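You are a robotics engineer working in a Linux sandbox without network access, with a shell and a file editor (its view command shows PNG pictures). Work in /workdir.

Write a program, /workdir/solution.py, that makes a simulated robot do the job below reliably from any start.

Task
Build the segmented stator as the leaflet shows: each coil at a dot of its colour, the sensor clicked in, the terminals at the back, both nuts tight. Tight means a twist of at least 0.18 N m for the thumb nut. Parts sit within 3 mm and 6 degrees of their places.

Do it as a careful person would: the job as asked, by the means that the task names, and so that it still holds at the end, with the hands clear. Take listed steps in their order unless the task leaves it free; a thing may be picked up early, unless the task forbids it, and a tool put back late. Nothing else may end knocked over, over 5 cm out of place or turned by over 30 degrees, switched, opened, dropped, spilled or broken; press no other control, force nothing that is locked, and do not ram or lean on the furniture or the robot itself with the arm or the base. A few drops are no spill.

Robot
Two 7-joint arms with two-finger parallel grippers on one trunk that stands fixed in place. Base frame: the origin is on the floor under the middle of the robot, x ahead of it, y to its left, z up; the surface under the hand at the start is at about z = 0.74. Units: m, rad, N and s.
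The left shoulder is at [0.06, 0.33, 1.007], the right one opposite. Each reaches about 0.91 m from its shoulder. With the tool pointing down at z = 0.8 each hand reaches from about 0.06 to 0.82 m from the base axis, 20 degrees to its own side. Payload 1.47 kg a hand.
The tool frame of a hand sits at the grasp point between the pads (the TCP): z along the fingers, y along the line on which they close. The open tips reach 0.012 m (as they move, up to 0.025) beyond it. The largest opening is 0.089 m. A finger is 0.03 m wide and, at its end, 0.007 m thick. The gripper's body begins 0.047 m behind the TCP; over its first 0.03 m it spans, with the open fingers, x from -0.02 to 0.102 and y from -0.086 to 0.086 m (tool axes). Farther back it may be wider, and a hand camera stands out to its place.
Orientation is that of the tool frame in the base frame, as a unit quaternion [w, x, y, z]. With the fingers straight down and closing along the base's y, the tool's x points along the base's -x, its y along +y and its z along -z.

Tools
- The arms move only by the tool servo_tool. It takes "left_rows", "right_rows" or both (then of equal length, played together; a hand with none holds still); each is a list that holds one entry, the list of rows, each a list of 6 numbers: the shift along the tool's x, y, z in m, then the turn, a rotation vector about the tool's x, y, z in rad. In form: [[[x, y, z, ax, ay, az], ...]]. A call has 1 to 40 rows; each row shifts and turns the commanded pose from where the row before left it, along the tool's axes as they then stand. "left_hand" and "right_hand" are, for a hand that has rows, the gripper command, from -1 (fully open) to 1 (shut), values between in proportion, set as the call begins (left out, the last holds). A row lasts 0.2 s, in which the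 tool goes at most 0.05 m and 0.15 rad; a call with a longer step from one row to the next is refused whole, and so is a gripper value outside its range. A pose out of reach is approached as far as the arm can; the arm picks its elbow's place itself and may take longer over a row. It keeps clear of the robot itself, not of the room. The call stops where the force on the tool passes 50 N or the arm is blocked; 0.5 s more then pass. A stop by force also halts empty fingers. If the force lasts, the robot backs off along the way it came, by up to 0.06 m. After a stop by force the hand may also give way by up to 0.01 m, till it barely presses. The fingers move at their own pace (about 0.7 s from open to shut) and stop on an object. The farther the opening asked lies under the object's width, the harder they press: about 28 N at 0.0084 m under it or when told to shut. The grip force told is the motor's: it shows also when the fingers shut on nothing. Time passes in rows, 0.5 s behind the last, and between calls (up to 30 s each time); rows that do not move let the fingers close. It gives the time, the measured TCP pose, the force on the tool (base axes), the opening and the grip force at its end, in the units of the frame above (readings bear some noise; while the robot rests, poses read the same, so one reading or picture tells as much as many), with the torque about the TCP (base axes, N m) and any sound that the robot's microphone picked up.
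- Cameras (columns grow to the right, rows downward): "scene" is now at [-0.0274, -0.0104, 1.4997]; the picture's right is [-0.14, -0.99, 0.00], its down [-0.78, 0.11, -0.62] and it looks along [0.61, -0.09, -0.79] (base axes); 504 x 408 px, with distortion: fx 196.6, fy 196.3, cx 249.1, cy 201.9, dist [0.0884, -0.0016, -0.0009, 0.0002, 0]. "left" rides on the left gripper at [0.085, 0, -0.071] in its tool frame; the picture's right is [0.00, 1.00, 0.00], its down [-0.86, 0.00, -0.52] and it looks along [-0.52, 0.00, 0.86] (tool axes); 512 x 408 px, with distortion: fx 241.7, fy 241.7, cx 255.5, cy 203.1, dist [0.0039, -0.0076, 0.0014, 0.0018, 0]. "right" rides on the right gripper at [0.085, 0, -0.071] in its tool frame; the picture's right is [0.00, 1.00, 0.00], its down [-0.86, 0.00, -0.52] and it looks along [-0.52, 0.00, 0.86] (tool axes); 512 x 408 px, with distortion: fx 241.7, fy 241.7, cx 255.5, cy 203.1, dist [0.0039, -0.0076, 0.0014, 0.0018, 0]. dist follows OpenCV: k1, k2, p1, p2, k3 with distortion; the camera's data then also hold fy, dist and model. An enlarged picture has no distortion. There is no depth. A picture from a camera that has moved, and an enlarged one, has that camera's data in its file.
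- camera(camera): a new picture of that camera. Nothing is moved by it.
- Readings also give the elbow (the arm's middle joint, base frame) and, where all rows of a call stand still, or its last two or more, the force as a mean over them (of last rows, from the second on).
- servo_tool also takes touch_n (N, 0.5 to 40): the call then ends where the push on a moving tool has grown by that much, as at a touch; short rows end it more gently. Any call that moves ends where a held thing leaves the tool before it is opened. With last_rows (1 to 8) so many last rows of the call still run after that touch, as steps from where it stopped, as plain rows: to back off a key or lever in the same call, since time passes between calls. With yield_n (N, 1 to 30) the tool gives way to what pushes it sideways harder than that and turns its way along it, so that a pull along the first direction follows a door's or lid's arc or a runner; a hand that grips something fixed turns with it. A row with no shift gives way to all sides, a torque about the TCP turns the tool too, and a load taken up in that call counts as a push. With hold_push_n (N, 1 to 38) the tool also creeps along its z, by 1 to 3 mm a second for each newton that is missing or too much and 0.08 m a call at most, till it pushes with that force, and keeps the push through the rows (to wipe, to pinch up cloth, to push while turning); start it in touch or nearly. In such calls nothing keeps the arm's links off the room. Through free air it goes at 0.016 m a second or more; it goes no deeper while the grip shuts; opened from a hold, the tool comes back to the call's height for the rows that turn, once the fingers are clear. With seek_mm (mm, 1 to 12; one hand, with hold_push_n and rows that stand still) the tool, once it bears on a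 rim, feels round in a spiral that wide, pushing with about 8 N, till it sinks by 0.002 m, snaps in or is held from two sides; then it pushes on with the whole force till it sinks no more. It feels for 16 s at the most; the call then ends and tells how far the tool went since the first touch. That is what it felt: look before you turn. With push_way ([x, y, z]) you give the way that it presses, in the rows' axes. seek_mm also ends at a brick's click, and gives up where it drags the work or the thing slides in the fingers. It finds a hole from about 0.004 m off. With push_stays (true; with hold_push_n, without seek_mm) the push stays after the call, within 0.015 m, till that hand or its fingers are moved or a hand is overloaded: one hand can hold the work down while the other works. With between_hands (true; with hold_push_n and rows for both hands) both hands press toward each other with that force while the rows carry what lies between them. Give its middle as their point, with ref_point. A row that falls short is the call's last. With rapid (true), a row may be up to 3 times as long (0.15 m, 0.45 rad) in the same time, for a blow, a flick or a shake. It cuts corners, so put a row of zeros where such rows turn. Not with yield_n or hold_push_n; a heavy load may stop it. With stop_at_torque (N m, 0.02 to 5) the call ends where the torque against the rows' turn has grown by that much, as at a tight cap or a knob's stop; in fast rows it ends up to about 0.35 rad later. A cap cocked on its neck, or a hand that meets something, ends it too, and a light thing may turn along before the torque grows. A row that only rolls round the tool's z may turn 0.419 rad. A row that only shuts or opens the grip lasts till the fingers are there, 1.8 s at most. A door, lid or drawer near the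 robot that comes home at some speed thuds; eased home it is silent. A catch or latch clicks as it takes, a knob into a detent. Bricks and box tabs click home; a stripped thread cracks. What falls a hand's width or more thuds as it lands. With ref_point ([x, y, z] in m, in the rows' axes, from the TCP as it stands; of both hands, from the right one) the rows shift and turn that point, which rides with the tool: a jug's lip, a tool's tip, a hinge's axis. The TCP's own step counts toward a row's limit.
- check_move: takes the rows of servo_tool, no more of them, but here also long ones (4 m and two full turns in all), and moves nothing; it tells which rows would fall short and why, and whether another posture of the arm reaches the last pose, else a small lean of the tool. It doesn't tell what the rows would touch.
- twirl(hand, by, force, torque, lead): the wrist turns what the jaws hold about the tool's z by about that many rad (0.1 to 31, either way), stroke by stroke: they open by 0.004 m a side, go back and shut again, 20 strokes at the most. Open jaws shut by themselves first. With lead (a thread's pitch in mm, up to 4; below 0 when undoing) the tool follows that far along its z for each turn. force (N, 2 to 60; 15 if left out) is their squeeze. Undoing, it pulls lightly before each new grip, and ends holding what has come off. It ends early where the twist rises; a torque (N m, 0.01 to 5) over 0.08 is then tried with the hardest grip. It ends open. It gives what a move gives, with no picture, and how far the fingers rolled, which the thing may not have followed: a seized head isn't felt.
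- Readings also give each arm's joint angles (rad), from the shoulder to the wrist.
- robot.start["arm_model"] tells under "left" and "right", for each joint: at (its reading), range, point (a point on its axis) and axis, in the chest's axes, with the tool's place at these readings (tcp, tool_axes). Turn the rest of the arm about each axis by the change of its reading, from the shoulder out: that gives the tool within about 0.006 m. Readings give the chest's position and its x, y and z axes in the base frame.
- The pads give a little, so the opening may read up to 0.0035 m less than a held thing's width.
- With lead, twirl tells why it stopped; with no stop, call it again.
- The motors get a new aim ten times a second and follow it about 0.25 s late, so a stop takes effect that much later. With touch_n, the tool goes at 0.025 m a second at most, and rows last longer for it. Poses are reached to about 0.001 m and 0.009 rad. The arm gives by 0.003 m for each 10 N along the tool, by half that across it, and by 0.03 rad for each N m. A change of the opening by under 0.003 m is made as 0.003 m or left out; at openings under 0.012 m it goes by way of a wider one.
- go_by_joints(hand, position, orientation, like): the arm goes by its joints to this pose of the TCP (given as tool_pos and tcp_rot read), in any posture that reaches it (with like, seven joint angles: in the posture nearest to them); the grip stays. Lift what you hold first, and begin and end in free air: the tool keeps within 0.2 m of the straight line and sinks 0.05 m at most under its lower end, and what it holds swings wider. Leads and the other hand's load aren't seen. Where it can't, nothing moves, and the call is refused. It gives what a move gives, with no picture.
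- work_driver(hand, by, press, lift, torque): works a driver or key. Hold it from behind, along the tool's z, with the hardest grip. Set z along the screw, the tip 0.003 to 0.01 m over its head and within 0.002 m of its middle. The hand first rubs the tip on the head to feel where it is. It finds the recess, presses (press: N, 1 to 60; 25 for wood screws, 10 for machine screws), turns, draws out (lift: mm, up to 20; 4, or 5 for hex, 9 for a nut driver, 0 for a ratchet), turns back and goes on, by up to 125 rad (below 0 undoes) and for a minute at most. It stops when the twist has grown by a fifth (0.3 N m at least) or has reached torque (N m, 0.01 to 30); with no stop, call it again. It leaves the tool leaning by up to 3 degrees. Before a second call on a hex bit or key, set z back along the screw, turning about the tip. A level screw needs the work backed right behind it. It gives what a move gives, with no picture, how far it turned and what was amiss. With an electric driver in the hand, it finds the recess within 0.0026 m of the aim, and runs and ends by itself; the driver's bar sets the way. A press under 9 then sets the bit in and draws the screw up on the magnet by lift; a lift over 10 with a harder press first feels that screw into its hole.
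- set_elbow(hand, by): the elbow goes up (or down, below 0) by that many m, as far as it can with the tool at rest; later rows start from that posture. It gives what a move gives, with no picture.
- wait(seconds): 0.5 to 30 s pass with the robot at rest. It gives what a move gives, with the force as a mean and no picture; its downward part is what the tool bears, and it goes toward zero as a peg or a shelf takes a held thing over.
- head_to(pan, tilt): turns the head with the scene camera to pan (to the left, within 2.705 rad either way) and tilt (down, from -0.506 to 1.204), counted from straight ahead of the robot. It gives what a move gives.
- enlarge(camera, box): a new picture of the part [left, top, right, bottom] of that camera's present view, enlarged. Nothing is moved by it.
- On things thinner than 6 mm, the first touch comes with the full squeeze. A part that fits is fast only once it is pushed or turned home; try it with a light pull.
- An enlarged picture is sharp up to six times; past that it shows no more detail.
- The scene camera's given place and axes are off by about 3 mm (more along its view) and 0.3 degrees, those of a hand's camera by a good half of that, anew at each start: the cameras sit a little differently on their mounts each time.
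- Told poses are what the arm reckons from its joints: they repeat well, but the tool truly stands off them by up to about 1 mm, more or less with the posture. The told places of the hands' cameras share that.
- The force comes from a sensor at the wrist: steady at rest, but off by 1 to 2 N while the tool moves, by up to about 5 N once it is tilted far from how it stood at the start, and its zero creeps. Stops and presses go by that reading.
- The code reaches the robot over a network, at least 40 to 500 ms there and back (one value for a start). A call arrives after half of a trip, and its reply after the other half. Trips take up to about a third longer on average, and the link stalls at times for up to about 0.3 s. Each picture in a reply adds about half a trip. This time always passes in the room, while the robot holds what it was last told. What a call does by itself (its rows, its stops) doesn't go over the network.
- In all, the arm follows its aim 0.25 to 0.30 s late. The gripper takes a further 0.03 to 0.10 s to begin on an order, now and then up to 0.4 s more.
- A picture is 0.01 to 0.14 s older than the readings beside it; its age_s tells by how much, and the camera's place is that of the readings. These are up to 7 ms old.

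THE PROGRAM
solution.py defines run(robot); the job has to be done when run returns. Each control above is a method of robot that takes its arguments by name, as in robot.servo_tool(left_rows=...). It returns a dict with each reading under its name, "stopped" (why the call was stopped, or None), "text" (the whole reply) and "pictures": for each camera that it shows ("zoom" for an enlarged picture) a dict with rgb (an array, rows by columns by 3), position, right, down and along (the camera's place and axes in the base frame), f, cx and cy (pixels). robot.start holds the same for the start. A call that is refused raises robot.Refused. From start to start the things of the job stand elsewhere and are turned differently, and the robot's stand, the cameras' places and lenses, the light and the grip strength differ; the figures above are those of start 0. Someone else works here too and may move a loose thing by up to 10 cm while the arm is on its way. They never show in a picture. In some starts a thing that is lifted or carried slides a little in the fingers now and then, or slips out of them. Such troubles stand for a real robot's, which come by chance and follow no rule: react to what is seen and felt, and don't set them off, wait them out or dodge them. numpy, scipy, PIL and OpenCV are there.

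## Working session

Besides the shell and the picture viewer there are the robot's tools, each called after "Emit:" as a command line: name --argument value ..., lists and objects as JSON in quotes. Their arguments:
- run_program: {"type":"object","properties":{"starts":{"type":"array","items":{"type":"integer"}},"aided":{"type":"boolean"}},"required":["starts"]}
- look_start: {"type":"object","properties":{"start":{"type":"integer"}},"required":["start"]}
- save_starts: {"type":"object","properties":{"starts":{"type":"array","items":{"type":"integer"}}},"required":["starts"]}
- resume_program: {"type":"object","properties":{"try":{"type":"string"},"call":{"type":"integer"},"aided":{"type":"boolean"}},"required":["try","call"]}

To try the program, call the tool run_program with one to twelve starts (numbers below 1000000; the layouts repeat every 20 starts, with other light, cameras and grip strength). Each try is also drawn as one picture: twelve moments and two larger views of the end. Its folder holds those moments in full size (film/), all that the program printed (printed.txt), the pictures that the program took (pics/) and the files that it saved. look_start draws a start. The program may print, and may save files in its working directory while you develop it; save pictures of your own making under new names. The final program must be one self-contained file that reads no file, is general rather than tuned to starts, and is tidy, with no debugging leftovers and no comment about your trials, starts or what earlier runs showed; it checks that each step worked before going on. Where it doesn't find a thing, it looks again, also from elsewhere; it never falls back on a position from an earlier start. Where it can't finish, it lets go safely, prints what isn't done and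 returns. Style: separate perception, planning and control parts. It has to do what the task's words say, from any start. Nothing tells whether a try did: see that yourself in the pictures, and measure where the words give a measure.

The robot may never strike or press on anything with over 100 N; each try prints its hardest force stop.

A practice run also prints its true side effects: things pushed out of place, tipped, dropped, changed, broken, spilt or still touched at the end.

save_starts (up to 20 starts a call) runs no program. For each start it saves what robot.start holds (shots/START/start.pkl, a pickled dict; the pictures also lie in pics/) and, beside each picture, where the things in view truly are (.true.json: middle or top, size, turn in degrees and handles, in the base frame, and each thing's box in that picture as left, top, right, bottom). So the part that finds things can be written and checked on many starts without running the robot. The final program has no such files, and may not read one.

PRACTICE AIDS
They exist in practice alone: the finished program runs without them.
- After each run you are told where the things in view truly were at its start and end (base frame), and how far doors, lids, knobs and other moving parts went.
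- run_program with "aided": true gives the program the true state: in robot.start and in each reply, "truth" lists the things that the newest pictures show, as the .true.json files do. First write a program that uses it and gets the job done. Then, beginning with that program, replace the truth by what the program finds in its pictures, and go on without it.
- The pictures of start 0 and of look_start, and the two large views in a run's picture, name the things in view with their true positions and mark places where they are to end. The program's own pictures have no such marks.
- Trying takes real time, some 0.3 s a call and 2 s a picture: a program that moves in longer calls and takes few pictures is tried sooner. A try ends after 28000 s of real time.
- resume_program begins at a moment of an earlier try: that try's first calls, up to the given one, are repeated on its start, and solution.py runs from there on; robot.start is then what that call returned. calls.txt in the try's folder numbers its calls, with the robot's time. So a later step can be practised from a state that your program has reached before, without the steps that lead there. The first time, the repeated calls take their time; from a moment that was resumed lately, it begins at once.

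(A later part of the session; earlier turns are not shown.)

```bash
cd /workdir; cat src/e_kin.py src/f_plan.py
```

```text
# =============================================================================
# Planning: reach, room for the hand, grasps and places to put things down
# =============================================================================

class Kinematics:
    """One arm's joints, from the model that the robot gives at the start; `barred` are poses that it did not get to."""

    def __init__(self, start, name):
        model = start["arm_model"][name]
        chest = pose(start["chest position"], np.array(start["chest axes"], float).T)
        self.rest = np.array(model["at"])
        self.low, self.high = np.array(model["range"]).T
        self.points = carry(chest, model["point"])
        self.axes = unit(np.array(model["axis"]) @ chest[:3, :3].T)
        axes = Rotation.from_matrix(np.array(model["tool_axes"]).T).as_matrix()
        self.tool = chest @ pose(model["tcp"], axes)
        self.shoulder = self.points[0]
        self.other_shoulder = carry(chest, start["arm_model"]["left" if name == "right" else "right"]["point"][0])
        self.solved, self.barred = {}, []

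    def chain(self, joints):
        """The tool's pose, and each joint's point and axis."""
        frame, points, axes = np.eye(4), [], []
        for point, axis, change in zip(self.points, self.axes, joints - self.rest):
            points.append(carry(frame, point))
            axes.append(frame[:3, :3] @ axis)
            turn = cv2.Rodrigues(axis * change)[0]
            frame = frame @ pose(point - turn @ point, turn)
        return frame @ self.tool, np.array(points), np.array(axes)

    def solve(self, target):
        """Joints for a pose with the elbow up, or None if it is out of reach."""
        key = np.rint(target * 1e4).astype(int).tobytes()
        if key not in self.solved:
            self.solved[key] = self.iterate(target)
        return self.solved[key]

    def iterate(self, target):
        offset = target[:3, 3] - 0.2 * target[:3, 2] - self.shoulder
        if norm(offset) > 0.78:
            return None
        azimuth = np.arctan2(offset[1], offset[0]) * self.axes[0, 2]
        joints = np.array([azimuth, 0.2, 0.0, 1.9, 0.0, 1.0, 0.0])
        roll = (inv(self.chain(joints)[0]) @ target)
        joints[6] = yaw_of(roll) * np.sign(self.axes[6] @ self.tool[:3, 2])
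        free = [0, 1, 3, 4, 5, 6]
        for _ in range(40):
            tool, points, axes = self.chain(joints)
            error = np.r_[target[:3, 3] - tool[:3, 3], 0.3 * turn_of(target @ inv(tool))]
            if norm(error) < 2e-4:
                break
            jacobian = np.c_[np.cross(axes, tool[:3, 3] - points), 0.3 * axes].T[:, free]
            step = np.linalg.solve(jacobian.T @ jacobian + 2e-5 * np.eye(6), jacobian.T @ error)
            joints[free] += step * min(1.0, 0.5 / np.abs(step).max())
        else:
            return None
        joints[6] = wrap(joints[6])
        return joints if self.leeway(joints) > 0.03 else None

    def leeway(self, joints):
        """How far the joints are from their stops, and the elbow from being stretched."""
        return min((joints - self.low).min(), ((self.high - joints) * (1, 1, 1, 2.5, 1, 1, 1)).min(), (joints[3] - 0.3) / 3)

    def stretched(self, target):
        return norm(target[:3, 3] - 0.3 * target[:3, 2] - self.shoulder) > 0.715

    def keeps_clear(self, target):
        """Whether the hand and the wrist at a pose keep off the two arms' columns and off the poses that are barred."""
        hand, wrist = carry(target, hand_shape(0.06).corners * (1, 1, 0.7))[:, :2], carry(target, -0.25 * UP)[:2]
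        return (norm(hand - self.other_shoulder[:2], axis=1).min() > 0.135 and norm(wrist - self.other_shoulder[:2]) > 0.2
                and norm(hand - self.shoulder[:2], axis=1).min() > 0.09
                and not any(apart(target, each) < 0.03 and norm(target[:3, :3] - each[:3, :3]) < 0.35 for each in self.barred))

    def reaches(self, *targets, leeway=0.15):
        return all(self.keeps_clear(each) and self.solve(each) is not None and self.leeway(self.solve(each)) > leeway for each in targets)

    @staticmethod
    def nearest_yaws(tool):
        """Yaws for a hand that points down, from that of a pose outward."""
        yaw = np.arctan2(-tool[0, 1], tool[1, 1])
        return yaw + np.array(sorted(np.arange(-150, 181, 30), key=abs)) * DEG

    def way_between(self, start, end):
        """Poses along a swing of the joints between two poses, at an evenly changing height."""
        first, last = self.solve(start), self.solve(end)
        if first is None or last is None:
            return [end]
        length = max(norm(end[:3, 3] - start[:3, 3]) / 0.032, np.abs(last - first)[[0, 4, 5, 6]].max() / 0.12)
        count = int(length) + 2
        steps = np.minimum(1, np.minimum(np.arange(1, count + 1), np.arange(count, 0, -1)) / 2)
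        poses = []
        for share in (np.cumsum(steps) / steps.sum())[:-1]:
            frame = self.chain(first + share * (last - first))[0]
            frame[2, 3] = start[2, 3] + share * (end[2, 3] - start[2, 3])
            poses.append(frame)
        return poses + [end]


# Heights over the bench: over everything on it, over the loose parts alone, and over the small round ones alone.
CRUISE, SKIM, LOW_SKIM = 120 * MM, 62 * MM, 30 * MM
RELEASE = 5 * MM
RAIL_HEIGHT, TRAY_HEIGHT = 14 * MM, 4 * MM


def clearance(tool, width, points):
    """About how far the hand at a pose keeps from some points."""
    local = carry(inv(tool), points)
    hand = hand_shape(round(width, 4))
    local = local[np.all((local > hand.corners.min(axis=0) - 0.01) & (local < hand.corners.max(axis=0) + 0.01), axis=1)]
    if not len(local):
        return 0.01
    return min((local @ planes[:, :3].T + planes[:, 3]).max(axis=1).min() for planes in hand.solids)


def hand_bottom(tool, width):
    return carry(tool, hand_shape(round(width, 4)).corners)[:, 2].min()


def stays_over(tool, width, floor):
    """Whether the hand at a pose comes from above, by 18 degrees at least, and keeps over a height."""
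    return tool[2, 2] < -0.3 and hand_bottom(tool, width) > floor + 0.6 * MM


def crowding(room):
    return max(0.0, 4 * MM - room) / (1.5 * MM)


def firm(picks):
    return [pick for pick in picks if pick[2] < 10]


def likeness(tool, other):
    """From 1 for two poses of the fingers that are the same to 0."""
    off = inv(tool) @ other
    return np.exp(-(norm(off[:3, 3]) / (25 * MM)) ** 2 - (2 - off[2, 2] - abs(off[1, 1])) / 0.07)


def rail_risk(height):
    """The cost of finger tips at a height by a ring: they are safe over the rack's rails, or where the ring hangs below them."""
    return 0.0 if height > RAIL_HEIGHT - 1.5 * MM else 0.5 + abs(height - 6 * MM) / (2 * MM)


@dataclass
class Seat:
    """The poses that a thing may end in, and three heights over them.

    At `entry` it first meets anything, up to `drop` it may be let go for want
    of room, and up to `proud` it counts as in if it stops there twice.
    """
    frames: list
    entry: float = 0.0
    drop: float = 2 * MM
    proud: float = 3 * MM
    final: bool = True

    def holding(self, thing):
        """The pose that a thing has all but fallen into, or None."""
        for frame in self.frames:
            off = inv(frame) @ thing.frame
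            turn = tilt_of(off) if thing.kind.round else norm(turn_of(off))
            if norm(off[:2, 3]) < 3 * MM and abs(off[2, 3]) < self.proud and turn < 6 * DEG:
                return frame
        return None


def bench_seat(kind, rest, spot):
    """The seat for a thing that is to lie in some way at a spot; on its side, its top is toward the robot."""
    frames = [upright_first(kind, kind.resting(rest, spot, yaw)) for yaw in all_round(30 * DEG)]
    return Seat([frame for frame in frames if frame[0, 2] < 0.1], entry=8 * MM, drop=12 * MM, proud=16 * MM, final=False)


@dataclass(eq=False)
class Held:
    """A thing in a hand."""
    kind: Kind
    in_tool: np.ndarray
    width: float

    def __post_init__(self):
        """A round thing's frame is rolled so that the fingers close along its y and come from the side of its x."""
        if self.kind.round:
            side = np.cross(self.in_tool[1, :3], UP)
            side *= -1 if side @ self.in_tool[2, :3] > 0.1 else 1
            self.in_tool = self.in_tool @ spin(z=np.arctan2(side[1], side[0]))

    @property
    def sag(self):
        """How much lower it may hang if it has turned in the fingers."""
        return 0.12 * norm(carry(self.in_tool, self.kind.shape.points), axis=1).max()


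@dataclass
class Plan:
    """Which arm takes a thing how, and where it brings it."""
    arm: str
    grasp: Grasp
    opening: float
    seat: Seat
    cost: float


class Planner:
    def __init__(self, bench, kinematics):
        self.bench, self.kinematics = bench, kinematics

    def cruising(self, arm, tool, width, held=None):
        """The pose over a tool's pose in which the hand and its load pass over everything; far out, the hand leans to get there."""
        kinematics = self.kinematics[arm]
        axis = unit(np.cross(tool[:3, 3] - kinematics.shoulder, UP))
        for lean in (0, 5 * DEG, 10 * DEG):
            over = pose(tool[:3, 3], (spin(*lean * axis) @ tool)[:3, :3])
            bottom = hand_bottom(over, width)
            if held:
                bottom = min(bottom, held.kind.shape.lowest(over @ held.in_tool) - held.sag)
            over = raised(over, max(0.0, self.bench.table_z + CRUISE - bottom))
            if not kinematics.stretched(over):
                break
        return over

    def carrying(self, poses, held):
        """The poses of a way, each as low as lets the hand and its load pass, so that a thing that slips has not far to fall."""
        bench = self.bench
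        floors = np.clip(ndimage.maximum_filter(bench.heights(), 11) + 10 * MM, LOW_SKIM if held.kind.round else SKIM, CRUISE)
        parts = ((hand_shape(round(held.width, 4)).points, 0.0), (carry(held.in_tool, held.kind.shape.points), held.sag))

        def lift(points):
            return bench.table_z + (floors[bench.cells_of(points)] - points[:, 2]).max()

        heights = [tool[2, 3] + max(lift(carry(tool, points)) + sag for points, sag in parts) for tool in poses]
        heights = ndimage.maximum_filter1d(heights, 3)
        slopes = 25 * MM * np.abs(np.subtract.outer(range(len(poses)), range(len(poses))))
        return [raised(tool, height - tool[2, 3]) for tool, height in zip(poses, (heights - slopes).max(axis=1))]

    def route(self, arm, start, tool, held):
        """The way of a held thing to over a pose. A round one comes to the housing from outside, as it would be lost in the bore."""
        kinematics, over = self.kinematics[arm], self.cruising(arm, tool, held.width, held)
        outward = ((tool @ held.in_tool)[:3, 3] - self.bench.housing[:3, 3]) * (1, 1, 0)
        outside = shift(*(0.06 * unit(outward))) @ over
        stops = [start, outside, over] if held.kind.round and norm(outward) < 0.08 and kinematics.reaches(outside) else [start, over]
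        return self.carrying([start] + [each for leg in zip(stops, stops[1:]) for each in kinematics.way_between(*leg)], held)

    def passes_high(self, arm, joints, target, width):
        """Whether the hand stays over everything when the joints go evenly to a pose."""
        kinematics = self.kinematics[arm]
        last = kinematics.solve(target)
        return last is not None and all(hand_bottom(kinematics.chain(between)[0], width) > self.bench.table_z + CRUISE - 5 * MM
                                        for between in np.linspace(joints, last, 12))

    def picks(self, thing, without=None, fitting=False):
        """The grasps that have room at a thing where it lies, each with its opening and cost; the cheapest first."""
        bench, picks = self.bench, []
        points = bench.obstacles(without or thing)
        points = points[norm(points - thing.frame[:3, 3], axis=1) < 0.38]
        floor = np.clip(thing.points[:, 2].min(), bench.table_z, bench.table_z + (0 if thing.kind.hollow else TRAY_HEIGHT))
        for grasp in thing.kind.grasps:
            tool = thing.frame @ grasp.tool
            if fitting > grasp.fitting or not stays_over(tool, grasp.width, floor):
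                continue
            misses = sum(likeness(tool, miss) for miss in bench.misses)
            cost = grasp.cost + 5 * misses
            if thing.kind.hollow:
                cost += rail_risk(hand_bottom(tool, grasp.width + 10 * MM) - bench.table_z)
            for spare, dislike in ((10 * MM, 0), (6 * MM, 1.5)) if misses < 2.5 else ():
                room = min(clearance(raised(tool, 2 * MM), grasp.width + spare, points), clearance(tool, grasp.width, points) + 2 * MM)
                if room > 2 * MM and stays_over(tool, grasp.width + spare, floor):
                    picks.append((grasp, grasp.width + spare, cost + dislike + crowding(room)))
                    break
        return sorted(picks, key=lambda pick: pick[2])

    def release_height(self, tool, width, drop, points):
        """How far over a pose the hand has to let go for want of room, and its cost; or None."""
        for height in np.arange(0, drop + 0.1 * MM, 0.5 * MM):
            above = raised(tool, height)
            if not stays_over(above, width, self.bench.table_z) or clearance(above, width, points) < 0.7 * MM:
                continue
            room = clearance(raised(above, 3 * MM), width + RELEASE, points)
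            if room > 1.5 * MM:
                return height, crowding(room) + height / (8 * MM)
        return None

    def placings(self, arm, held, seat, without=None, leeway=0.15):
        """The ways to bring a held thing to a seat: the thing's pose, the height to let go at, and the cost."""
        points = self.bench.obstacles(without)
        points = points[norm(points - seat.frames[0][:3, 3], axis=1) < 0.38]
        for frame in seat.frames:
            tool = frame @ inv(held.in_tool)
            if not stays_over(tool, held.width, self.bench.table_z - seat.drop):
                continue
            if self.kinematics[arm].reaches(tool, self.cruising(arm, tool, held.width, held), leeway=leeway):
                release = self.release_height(tool, held.width, seat.drop, points)
                if release:
                    yield frame, *release

    def direct(self, thing, seat, arms, picks):
        """The best plan that brings a thing to a seat in one grasp, or None; the first arm is liked best."""
        best, floor = None, self.bench.table_z - seat.drop
        for grasp, opening, cost in picks:
            tool = thing.frame @ grasp.tool
            held = Held(thing.kind, inv(grasp.tool), grasp.width)
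            suits = grasp.fitting >= seat.final and any(stays_over(frame @ inv(held.in_tool), grasp.width, floor) for frame in seat.frames)
            for order, arm in enumerate(arms if suits else []):
                if best and cost + 2 * order >= best.cost - 0.2:
                    continue
                if self.kinematics[arm].reaches(tool, self.cruising(arm, tool, opening)):
                    for _, _, more in self.placings(arm, held, seat, thing):
                        if best is None or cost + 2 * order + more < best.cost:
                            best = Plan(arm, grasp, opening, seat, cost + 2 * order + more)
        return best

    def free_spots(self, kind, without=None):
        """Places with room for a thing and the fingers: bare ones, those near the housing first, then those that its like have left."""
        bench = self.bench
        obstacles = bench.obstacles(without)[:, :2]
        room = ndimage.distance_transform_edt(bench.bare & (bench.heights(without) == 0)) * CELL
        size = norm(kind.shape.points, axis=1).max()
        cost = norm(bench.cells - bench.housing[:3, 3] * (1, 1, 0) + 0.1 * X, axis=2) - 3 * np.minimum(room, size + 0.03)
        cost[(room < size + 0.005) | (bench.cells[..., 0] > bench.housing[0, 3] + 0.1)] = np.inf
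        spots = []
        while np.isfinite(cost).any() and len(spots) < 5:
            spots.append(bench.cells[np.unravel_index(cost.argmin(), cost.shape)] + bench.table_z * UP)
            cost[norm(bench.cells[..., :2] - spots[-1][:2], axis=2) < 0.07] = np.inf
        left = [np.r_[thing.frame[:2, 3], thing.points[:, 2].min()] for thing in bench.vacated
                if thing.kind.hollow == kind.hollow and thing.kind.round == kind.round]
        gaps = [norm(obstacles - spot[:2], axis=1).min() for spot in left]
        return spots + [left[number] for number in np.argsort(gaps)[::-1][:4] if gaps[number] > size + 2 * MM]

    def spare_seats(self, kind, rests, without=None):
        """Seats on the bench for a thing, lying in each of some ways in turn."""
        return (bench_seat(kind, rest, spot) for rest, spot in itertools.product(rests, self.free_spots(kind, without)))

    def place_aside(self, arm, held):
        """A seat on the bench that a held thing can be brought to, or None."""
        seats = self.spare_seats(held.kind, held.kind.rests)
        return next((seat for seat in seats if any(self.placings(arm, held, seat, leeway=0.05))), None)

    def first_plan(self, thing, seats, arms, picks):
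        """The plan that brings a thing to the first of some seats that it can be brought to, or None."""
        return next(filter(None, (self.direct(thing, seat, arms, picks) for seat in seats)), None) if picks else None

    def plan(self, thing, seat, arms):
        """A plan to a seat, or else to a place on the bench from which the thing gets on; in a firm grasp if there is one."""
        picks = self.picks(thing)
        plans = (self.first_plan(thing, itertools.chain([seat], self.stopovers(thing, seat, arms, some)), arms, some)
                 for some in (firm(picks), picks))
        return next(filter(None, plans), None)

    def stopovers(self, thing, seat, arms, picks):
        """Seats on the bench from which the next grasp brings a thing to its seat, or else lays it in a handier way."""
        kind, spots = thing.kind, self.free_spots(thing.kind, thing)
        for (number, rest), spot in itertools.product(enumerate(kind.rests), spots):
            spare = bench_seat(kind, rest, spot)
            if self.direct(thing, spare, arms, picks):
                onward = [seat] + [bench_seat(kind, handier, spot) for handier in kind.rests[:number]]
                moved = [Thing(kind, frame, 1.0) for frame in spare.frames]
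                yield replace(spare, frames=[each.frame for each in moved
                                             if self.first_plan(each, onward, arms, firm(self.picks(each, thing, not number)))])

    def clearing(self, thing, arms):
        """A plan that takes a thing out of the way, or None."""
        return self.first_plan(thing, self.spare_seats(thing.kind, thing.kind.rests), arms, self.picks(thing))

    def viewpoints(self, arm, mount, point, distance, pitches, askew=0.0):
        """Poses in reach from which a hand's camera looks at a point, or past it toward the arm's easy reach; the likeliest first."""
        kinematics = self.kinematics[arm]
        azimuth = np.arctan2(*(point - kinematics.shoulder)[1::-1])
        point = point + askew * heading(azimuth) * np.sign(0.45 - norm((point - kinematics.shoulder)[:2]))
        for pitch, turn in itertools.product(pitches, (1.6, -1.6, 0.7, -0.7, 2.4, -2.4, 3.1)):
            tool = spin(z=azimuth + turn) @ DOWN @ spin(y=pitch)
            tool[:3, 3] = point - carry(tool @ mount, distance * UP)
            tool = raised(tool, max(0.0, self.bench.table_z + CRUISE + 0.015 - hand_bottom(tool, 0.088)))
            behind = self.bench.housing is not None and tool[0, 3] > self.bench.housing[0, 3] + 0.09
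            if not behind and kinematics.reaches(tool):
                yield tool

    def downright(self, arm, tips, like, width):
        """Poses in reach with the finger tips pointing down at a point, from those turned most like a pose."""
        kinematics = self.kinematics[arm]
        tools = (level(tips + finger_reach(width) * UP, yaw) @ DOWN for yaw in kinematics.nearest_yaws(like))
        return (tool for tool in tools if kinematics.reaches(tool, self.cruising(arm, tool, width), leeway=0.05))

    def inspection_poses(self, arm, mount, thing, plan):
        """A pose beside a thing and one over it, from which the fingers hide as little as may be."""
        kinematics = self.kinematics[arm]
        tool = thing.frame @ plan.grasp.tool
        if tool[2, 2] > -0.95:
            tool = next(self.downright(arm, thing.frame[:3, 3], tool, plan.opening), tool)
        over = self.cruising(arm, tool, plan.opening)
        inward = unit((kinematics.shoulder - over[:3, 3]) * (1, 1, 0))
        asides = [shift(*(0.07 * carry(spin(z=turn * DEG), inward) + 0.01 * UP)) @ over for turn in (0, 45, -45, 90, -90, 180)]
        points = thing.frame[:3, 3] + circle(max(0.04, norm(thing.kind.shape.points, axis=1).max()))

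        def hidden(aside):
            local = carry(inv(aside), points)
            seen = carry(inv(mount), local)
            outside = np.any(np.abs(seen[:, :2]) > seen[:, 2:] * (1.0, 0.8), axis=1)
            return round(5 * np.mean(outside | hidden_by(hand_shape(round(plan.opening, 4)).solids[:-2], mount[:3, 3], local)))

        return sorted(filter(kinematics.reaches, asides), key=hidden)[:1] + [over]

    def views_round(self, arm, mount, point, distance, count):
        """Poses from which a hand's camera looks at a point from sides as far apart as its reach allows."""
        for askew in (0.0, 0.05, 0.1):
            poses = list(self.viewpoints(arm, mount, point, distance, (0.0, 0.3), askew))
            if len(poses) > count:
                break
        return self.spread(arm, poses, count, lambda a, b: apart(a @ mount, b @ mount))

    def calibration_poses(self, arm, mount, count):
        """Views of the housing that differ as much as the arm's reach allows."""
        poses = [tool for distance, pitches in ((0.19, (0.0, 0.3)), (0.27, (0.5, 0.0, -0.25)))
                 for tool in self.viewpoints(arm, mount, self.bench.housing[:3, 3], distance, pitches)]
        return self.spread(arm, poses, count, lambda a, b: norm(turn_of(inv(a) @ b)) + 6 * abs(a[2, 3] - b[2, 3]))

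    def spread(self, arm, poses, count, difference):
        """Some of the poses that differ much from one another, in the order in which the wrist rolls through them."""
        chosen = poses[:1]
        while 0 < len(chosen) < min(count, len(poses)):
            chosen.append(max(poses, key=lambda tool: min(difference(tool, each) for each in chosen)))
        return sorted(chosen, key=lambda tool: self.kinematics[arm].solve(tool)[6])
```

```bash
cd /workdir; cat src/g_ctrl.py; sed -n 1,250p src/h_job.py
```

```text
# =============================================================================
# Control: the link to the robot, and the moves and the camera of one arm
# =============================================================================

WIDE_OPEN = 0.0888
# How far the arm is sent past a touch for each newton of push.
GIVE = 0.85 * MM
# How far off the wrist's force may read when the hand is level.
LEAN_ERROR = 5


class Link:
    """Calls the robot and keeps its newest readings and the sounds that it hears."""

    def __init__(self, robot):
        self.robot = robot
        self.reading = dict(robot.start)
        self.heard = []

    def call(self, control, **arguments):
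        try:
            reply = getattr(self.robot, control)(**arguments)
        except self.robot.Refused as refusal:
            raise Trouble(f"{control} was refused: {refusal}") from None
        self.reading.update(reply)
        self.heard += [line for line in reply["text"].splitlines() if line.startswith("heard")]
        return reply


class Arm:
    """`aim` is the pose last commanded, from which the robot counts its rows."""

    def __init__(self, link, name):
        self.link, self.name = link, name
        self.kinematics = Kinematics(link.reading, name)
        self.lens = link.reading["pictures"][name]
        self.mount = inv(self.pose) @ camera_pose(self.lens)
        self.correction, self.gains = np.eye(4), np.ones(3)
        self.housing = None
        self.aim = self.pose
        self.held = None

    def read(self, what):
        return np.array(self.link.reading[f"{self.name}_{what}"], float)

    @property
    def pose(self):
        return pose(self.read("tool_pos"), Rotation.from_quat(np.roll(self.read("tcp_rot"), -1)).as_matrix())

    @property
    def width(self):
        return float(np.clip(self.read("width"), 0, WIDE_OPEN))

    @property
    def grips(self):
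        """Whether the thing that the hand took still keeps the fingers apart."""
        return self.width > 0.6 * self.held.width

    def is_at(self, target, slack):
        return norm(self.pose[:3, 3] - target[:3, 3]) < slack and norm(turn_of(inv(self.pose) @ target)) < 10 * slack

    def rows_to(self, target, step):
        change = inv(self.aim) @ target
        turn = turn_of(change)
        count = int(max(1, np.ceil(norm(change[:3, 3]) / step), np.ceil(norm(turn) / 0.145)))
        rows = [np.r_[change[:3, 3] @ spin(*(turn * i / count))[:3, :3], turn] / count for i in range(count)]
        self.aim = target
        return [row.tolist() for row in rows]

    def move(self, *targets, step=0.03, width=None, rest=0, **options):
        """Goes straight from pose to pose, and gives why it stopped short, or None."""
        rows = [row for target in targets for row in self.rows_to(target, step)] + [[0.0] * 6] * rest
        if width is not None:
            options[f"{self.name}_hand"] = float(np.clip(1 - 2 * width / WIDE_OPEN, -1, 1))
        for first in range(0, len(rows), 40):
            reply = self.link.call("servo_tool", **{f"{self.name}_rows": [rows[first:first + 40]]}, **options)
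            if reply["stopped"]:
                self.aim = self.pose
            if self.held and not self.grips:
                raise Trouble(f"the {self.held.kind.name} has left the fingers")
            if reply["stopped"]:
                return reply["stopped"]
        return None

    def go(self, *targets, **options):
        """A move that has to arrive."""
        stopped = self.move(*targets, **options)
        if stopped:
            raise Trouble(f"the {self.name} hand was stopped: {stopped}")

    def set_fingers(self, width):
        self.move(width=width, rest=1)

    def feel(self, target, force, by=()):
        """Goes slowly toward a pose, by way of others, until something pushes back, and gives the height that is left."""
        self.move(*by, target, step=4 * MM, touch_n=force + LEAN_ERROR * (1 - target[2, 2] ** 2))
        return self.pose[2, 3] - target[2, 3]

    def swing(self, way, width=None, step=0.048):
        """Goes along a way through free air, and makes sure that it has come to its end."""
        target = way[-1]
        self.go(*way, step=step, width=width)
        if not self.is_at(target, 1.5 * MM):
            log("late", (self.pose - target)[:3, 3] / MM)
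            self.go(rest=2)
            log("then", (self.pose - target)[:3, 3] / MM)
        if not self.is_at(target, 5 * MM):
            self.aim = self.pose
            self.kinematics.barred.append(target)
            raise Trouble(f"the {self.name} hand did not get to {target[:3, 3].round(3)}")

    def repose(self, target):
        """Goes by the joints, ending with the elbow up, and tells whether the robot found a way."""
        quaternion = np.roll(Rotation.from_matrix(target[:3, :3]).as_quat(), 1)
        try:
            reply = self.link.call("go_by_joints", hand=self.name, position=target[:3, 3].tolist(),
                                   orientation=quaternion.tolist(), like=self.kinematics.solve(target).tolist())
        except Trouble:
            return False
        self.aim = self.pose if reply["stopped"] else target
        return not reply["stopped"]

    def twirl(self, angle, torque):
        """Screws down what is between the fingers, and tells whether the twist rose to the torque."""
        reply = self.link.call("twirl", hand=self.name, by=float(np.clip(angle, 0.1, 31)), torque=torque, lead=THREAD_PITCH / MM)
        self.aim, self.held = self.pose, None
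        log("twirl", angle, self.pose, reply["stopped"], " ".join(reply["text"].split("head pan")[1].splitlines()[1:3]))
        return "rose to the torque" in (reply["stopped"] or "")

    def look(self, points=None, margin=0.0):
        """An enlarged picture that takes in some points, or all that the camera sees."""
        middle = np.array([self.lens["cx"], self.lens["cy"]])
        limit = np.array(self.lens["rgb"].shape[1::-1]) - 4
        low, high = np.array([4, 4]), limit
        if points is not None:
            local = carry(inv(self.pose @ self.mount), points)
            depth = np.maximum(local[:, 2:], 0.03)
            pixels, spare = middle + self.lens["f"] * local[:, :2] / depth, self.lens["f"] * margin / depth
            low, high = np.clip((pixels - spare).min(axis=0), 4, limit), np.clip((pixels + spare).max(axis=0), 4, limit)
            half = np.minimum(max(45, *((high - low) / (2, 1.6))) * np.array([1, 0.8]), (limit - 4) / 2)
            centre = np.clip((low + high) / 2, 4 + half, limit - half)
            low, high = centre - half, centre + half
        reply = self.link.call("enlarge", camera=self.name, box=[int(round(side)) for side in (*low, *high)])
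        return View(reply["pictures"]["zoom"], self.mount, self.width, self.correction, self.gains)


# =============================================================================
# The job
# =============================================================================

PARKS = {"left": level((0.25, 0.66, 1.08), -0.3) @ DOWN, "right": level((0.25, -0.66, 1.08), 0.3) @ DOWN}
# How many moves one part may take, and how far round a place a search looks.
MOVES, SEARCHED = 20, 0.17
# The twist that the nuts get, in N m, and their height when they nearly bear.
TIGHT, SNUG = 0.26, RING_TOPS["grey"] + NUT_FOOT + 0.3 * MM
# Where a thing is tried at its seat; it is sighted anew before each group.
NUDGES = 0.8 * MM * np.array([[(0, 0), (0, 0), (1, 0), (-1, 0)], [(0, 0), (0, 1), (0, -1), (0, 0)], [(1, 1), (-1, -1), (1, -1), (-1, 1)]])


class Builder:
    def __init__(self, robot):
        self.link = Link(robot)
        self.arms = {name: Arm(self.link, name) for name in ("right", "left")}
        self.bench = Bench()
        self.planner = Planner(self.bench, {name: arm.kinematics for name, arm in self.arms.items()})
        self.arm = self.arms["right"]
        self.lost_at = None
        self.nuts = {}

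    # ----- getting about

    def arm_names(self):
        return sorted(self.arms, key=lambda name: name != self.arm.name)

    def cruising(self, tool, width):
        return self.planner.cruising(self.arm.name, tool, width, self.arm.held)

    def rise(self):
        """Lifts the hand, and what it holds, straight up over everything."""
        arm = self.arm
        above = self.cruising(arm.aim, arm.width)
        if arm.held:
            above, = self.planner.carrying([above], arm.held)
        lift = above[2, 3] - arm.aim[2, 3]
        if lift > 2 * MM:
            arm.go(raised(arm.aim, min(8 * MM, lift / 4)), raised(arm.aim, lift / 2), above)

    def go_to(self, target, width=None):
        """Rises and takes the empty hand to a pose in free air: far by the joints, else at an even height."""
        arm = self.arm
        self.rise()
        far = norm(target[:3, 3] - arm.aim[:3, 3]) > 0.1 or norm(turn_of(inv(arm.aim) @ target)) > 0.6
        if far and not arm.held and self.planner.passes_high(arm.name, arm.read("joint angles"), target, arm.width) and arm.repose(target):
            if width is not None and abs(width - arm.width) > 3 * MM:
                arm.set_fingers(width)
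        else:
            arm.swing(arm.kinematics.way_between(arm.aim, target), width)

    def carry_over(self, tool):
        """Carries the held thing, low but over everything, until the hand is over a pose; gently if it could roll."""
        arm = self.arm
        self.rise()
        arm.swing(self.planner.route(arm.name, arm.aim, tool, arm.held), step=0.02 if arm.held.kind.round else 0.048)

    def use(self, name):
        """Makes an arm the one at work, with the other one out of its way."""
        if self.arm.name != name:
            self.go_to(PARKS[self.arm.name], WIDE_OPEN)
            self.arm = self.arms[name]
        if self.arm.housing is not None:
            self.bench.housing = self.arm.housing

    def views_from(self, poses, points=None, margin=0.0):
        """The views from those of some poses that the hand gets to."""
        for tool in poses:
            try:
                self.go_to(tool, WIDE_OPEN)
            except Trouble as trouble:
                print(f"Leaving out a view: {trouble}.")
            else:
                yield self.arm.look(points, margin)

    def overlook(self, point, distance=0.3, choice=0):
        """A wide view of a point from over it, by whichever arm gets there; or None."""
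        for pitches, name in itertools.product(((0.54, 0.25), (0.0, -0.3)), self.arm_names()):
            arm = self.arms[name]
            poses = list(self.planner.viewpoints(name, arm.mount, point, distance, pitches))[choice:]
            if poses and (arm.housing is not None or arm is self.arm):
                self.use(name)
                return next(self.views_from(poses), None)
        return None

    def look_round(self, point, distance, half):
        """Views from several sides of what lies round a point, by the arm that gets round it best."""
        poses = {name: self.planner.views_round(name, self.arms[name].mount, point, distance, 4) for name in self.arm_names()}
        spans = {name: sum(apart(a, b) for a, b in itertools.combinations(each, 2)) for name, each in poses.items()}
        self.use(max(spans, key=lambda name: spans[name] * (1.5 if name == self.arm.name else 1)))
        return list(self.views_from(poses[self.arm.name], point + circle(half)))

    # ----- getting to know the bench

    def find_the_housing(self):
        rim_z = ROUGH_TABLE_Z + RIM_HEIGHT
        for choice, x, y in itertools.product(range(2), (0.52, 0.36, 0.68), (-0.12, -0.4, 0.15)):
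            view = self.overlook(np.array([x, y, rim_z]), 0.32, choice)
            self.bench.housing = view and find_housing(view, view.ahead(rim_z))
            if self.bench.housing is not None:
                return
        raise Trouble("the housing was not found")

    def touch_housing(self):
        """The rim's height by a light touch on the mandrel, or None if that is out of reach."""
        arm, top = self.arm, carry(self.bench.housing, MANDREL_TOP * UP)
        tool = next(self.planner.downright(arm.name, top, arm.aim, 0), None)
        if tool is None:
            return None
        self.go_to(self.cruising(tool, 0), 0)
        arm.go(raised(tool, 12 * MM))
        left = arm.feel(raised(tool, -8 * MM), 3)
        return self.bench.housing[2, 3] + left - 8 * MM if left > MM else None

    def calibrate(self):
        """Finds the housing as the arm at work reckons it, and how its camera sits and sees colours."""
        arm, bench = self.arm, self.bench
        views, rough = [], []
        for view in self.views_from(self.planner.calibration_poses(arm.name, arm.mount, 6), carry(bench.housing, circle(0.075)), 0.01):
            frame = find_housing(view, bench.housing, 0.085, 0.7 * MM)
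            if frame is not None:
                views.append(view)
                rough.append(level(frame[:3, 3], yaw_of(bench.housing) + wrap(12 * (yaw_of(frame) - yaw_of(bench.housing))) / 12))
        if len(views) < 2:
            raise Trouble(f"the {arm.name} camera did not see the housing's dots")
        arm.gains = table_gains(arm.look(), bench.housing)
        for view in views:
            view.correct(np.eye(4), arm.gains)
        if not bench.dots:
            back = face_back(views, rough)
            rough = [frame @ back for frame in rough]
            bench.dots = read_dots(views, rough)
        sightings = [(view, dot_pixels(view, frame, bench.dots)) for view, frame in zip(views, rough)]
        bench.housing = level(np.r_[np.mean(rough, axis=0)[:2, 3], bench.housing[2, 3]], yaw_of(rough[0]))
        rim_z = self.touch_housing()
        start = raised(bench.housing, 0 if rim_z is None else rim_z - bench.housing[2, 3])
        slack = [0.01, 0.01, 1.0 * MM if rim_z is None else 0.1 * MM, 0.1]
        arm.housing, arm.correction, misfit = fit_housing(sightings, start, slack, [1.5 * MM] * 3 + [0.003] * 3)
        log("cal", arm.name, arm.housing[:3, 3], yaw_of(arm.housing) / DEG, rim_z, arm.correction[:3, 3] / MM, turn_of(arm.correction) / DEG, arm.gains, misfit / MM, [len(p) for _, p in sightings], bench.dots)
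        if misfit > 1.0 * MM:
            raise Trouble(f"the {arm.name} camera's views of the housing don't agree")
        bench.housing = arm.housing

    def survey(self, offsets):
        for offset in offsets:
            view = self.overlook(carry(self.bench.housing, (*offset, -RIM_HEIGHT)))
            if view:
                self.bench.note_bare(view)
                self.bench.search(view)

    def prepare(self):
        for name, tool in (("left", PARKS["left"]), ("right", level((0.36, -0.2, 1.06), -0.6) @ DOWN)):
            if not self.arms[name].repose(tool):
                self.arms[name].swing(self.arms[name].kinematics.way_between(self.arms[name].aim, tool))
        self.find_the_housing()
        self.calibrate()
        self.survey([(0.0, -0.25), (0.08, -0.47), (-0.03, -0.52), (-0.17, -0.5), (-0.17, -0.25), (-0.17, 0.0)])
        self.use("left")
        self.calibrate()
        self.survey([(0.0, 0.22), (-0.16, 0.26)])
        for t in self.bench.things: log(t.kind.name, t.frame, t.support)

    def search_for_ring(self, kind, views, centre):
        for widest in (10 * DEG, 80 * DEG):
            thing = find_leaning_ring(views, kind, centre, SEARCHED, widest) if self.bench.missing(kind) else None
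            if thing:
                log("found", kind.name, thing.frame, thing.support)
                self.bench.add(thing, 0.5)

    def search_for_small(self, kind, views, centre):
        """Goes close to the spots of a kind's paint that belong to nothing known."""
        bench, tried = self.bench, []
        while bench.missing(kind) and len(tried) < 4:
            spots = paint_spots(views, kind.paint, centre, SEARCHED, bench.painted_points(kind.paint))
            spot = next((spot for spot in spots if all(norm((spot - each)[:2]) > 0.03 for each in tried)), None)
            if spot is None:
                return
            tried.append(spot)
            close = self.look_round(spot, 0.2, 0.06)
            spots = paint_spots(close, kind.paint, np.r_[spot[:2], centre[2]], 0.06, bench.painted_points(kind.paint)) if close else []
            for view in close:
                view.screens += bench.screens(spot)
            if len(spots):
                thing = find_fallen_small(close, kind, spots)
                log("found", kind.name, thing.frame, thing.support, spot)
                bench.add(thing, 0.45)

    def find(self, kind):
        """Looks for a missing thing round where one was lost, then all over the bench, and for what else has moved there."""
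        bench = self.bench
        known = len(bench.loose(kind))
        places = [] if self.lost_at is None else [self.lost_at + (x, y, 0) for x, y in ((0, 0), (0, -0.14), (0, 0.14), (-0.12, 0), (0.12, 0))]
        places += [carry(bench.housing, (x, y, 0)) for y in (-0.48, -0.24, 0.0, 0.3) for x in (0.04, -0.17)]
        for place in places:
            centre = np.r_[place[:2], bench.table_z]
            views = self.look_round(centre + 0.02 * UP, 0.28, SEARCHED)
            if len(views) < 2:
                continue
            bench.note_bare(max(views, key=lambda view: -view.camera[2, 2]))
            for each in dict.fromkeys([kind] + bench.check(views, centre, SEARCHED)):
                (self.search_for_ring if each.hollow else self.search_for_small)(each, views, centre)
            if len(bench.loose(kind)) > known or not bench.missing(kind):
                return
        if not bench.loose(kind):
            raise Trouble(f"no {kind.name} was found")

    # ----- taking a thing and putting it down

    def choose(self, kind, seat):
        """The thing of a kind to take next and the plan for it; if none has room, a neighbour that is in the way."""
        bench, arms = self.bench, self.arm_names()
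        things = sorted(bench.loose(kind), key=lambda thing: thing.tries // 3 + apart(thing.frame, bench.housing))
        others = sorted((thing for thing in bench.things if thing is not things[0] and apart(thing.frame, things[0].frame) < 0.1),
                        key=lambda thing: apart(thing.frame, things[0].frame))
        choices = itertools.chain(((thing, self.planner.plan(thing, seat, arms)) for thing in things),
                                  ((thing, self.planner.clearing(thing, arms)) for thing in others))
        for thing, plan in choices:
            if plan:
                return thing, plan
        self.lose(things[0])
        raise Trouble(f"no hand has room to take the {kind.name}")

    def lose(self, thing):
        """Forgets a thing, so that it is looked for anew."""
        self.bench.forget(thing)
        self.lost_at = thing.frame[:3, 3]

    def inspect(self, thing, plan):
        """Looks at a thing from beside and from over its grasp, to know exactly how it lies."""
        arm, bench = self.arm, self.bench
        views = []
        for tool in self.planner.inspection_poses(arm.name, arm.mount, thing, plan):
            self.go_to(tool, plan.opening)
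            views.append(arm.look(thing.points, 0.035 if thing.kind.round else 0.02))
            views[-1].screens += bench.screens(thing.frame[:3, 3], thing)
        fit = locate(views, thing)
        log("seen", thing.kind.name, fit.frame, fit.support, (fit.frame[:3, 3] - thing.frame[:3, 3]) / MM)
        if fit.support < 0.45:
            self.lose(thing)
            raise Trouble(f"the {thing.kind.name} is no longer where it was seen")
        thing.frame, thing.support = bench.settled(thing.kind, sighted(views, thing.kind, fit).frame), fit.support
        if thing.kind.round or tilt_of(thing.frame) > 20 * DEG:
            post = find_post(views, bench.table_z, thing.frame[:3, 3])
            log("post", post)
            if post is not None and (thing.kind is SENSOR or apart(post, thing.frame) > 12 * MM):
                bench.post = post
```

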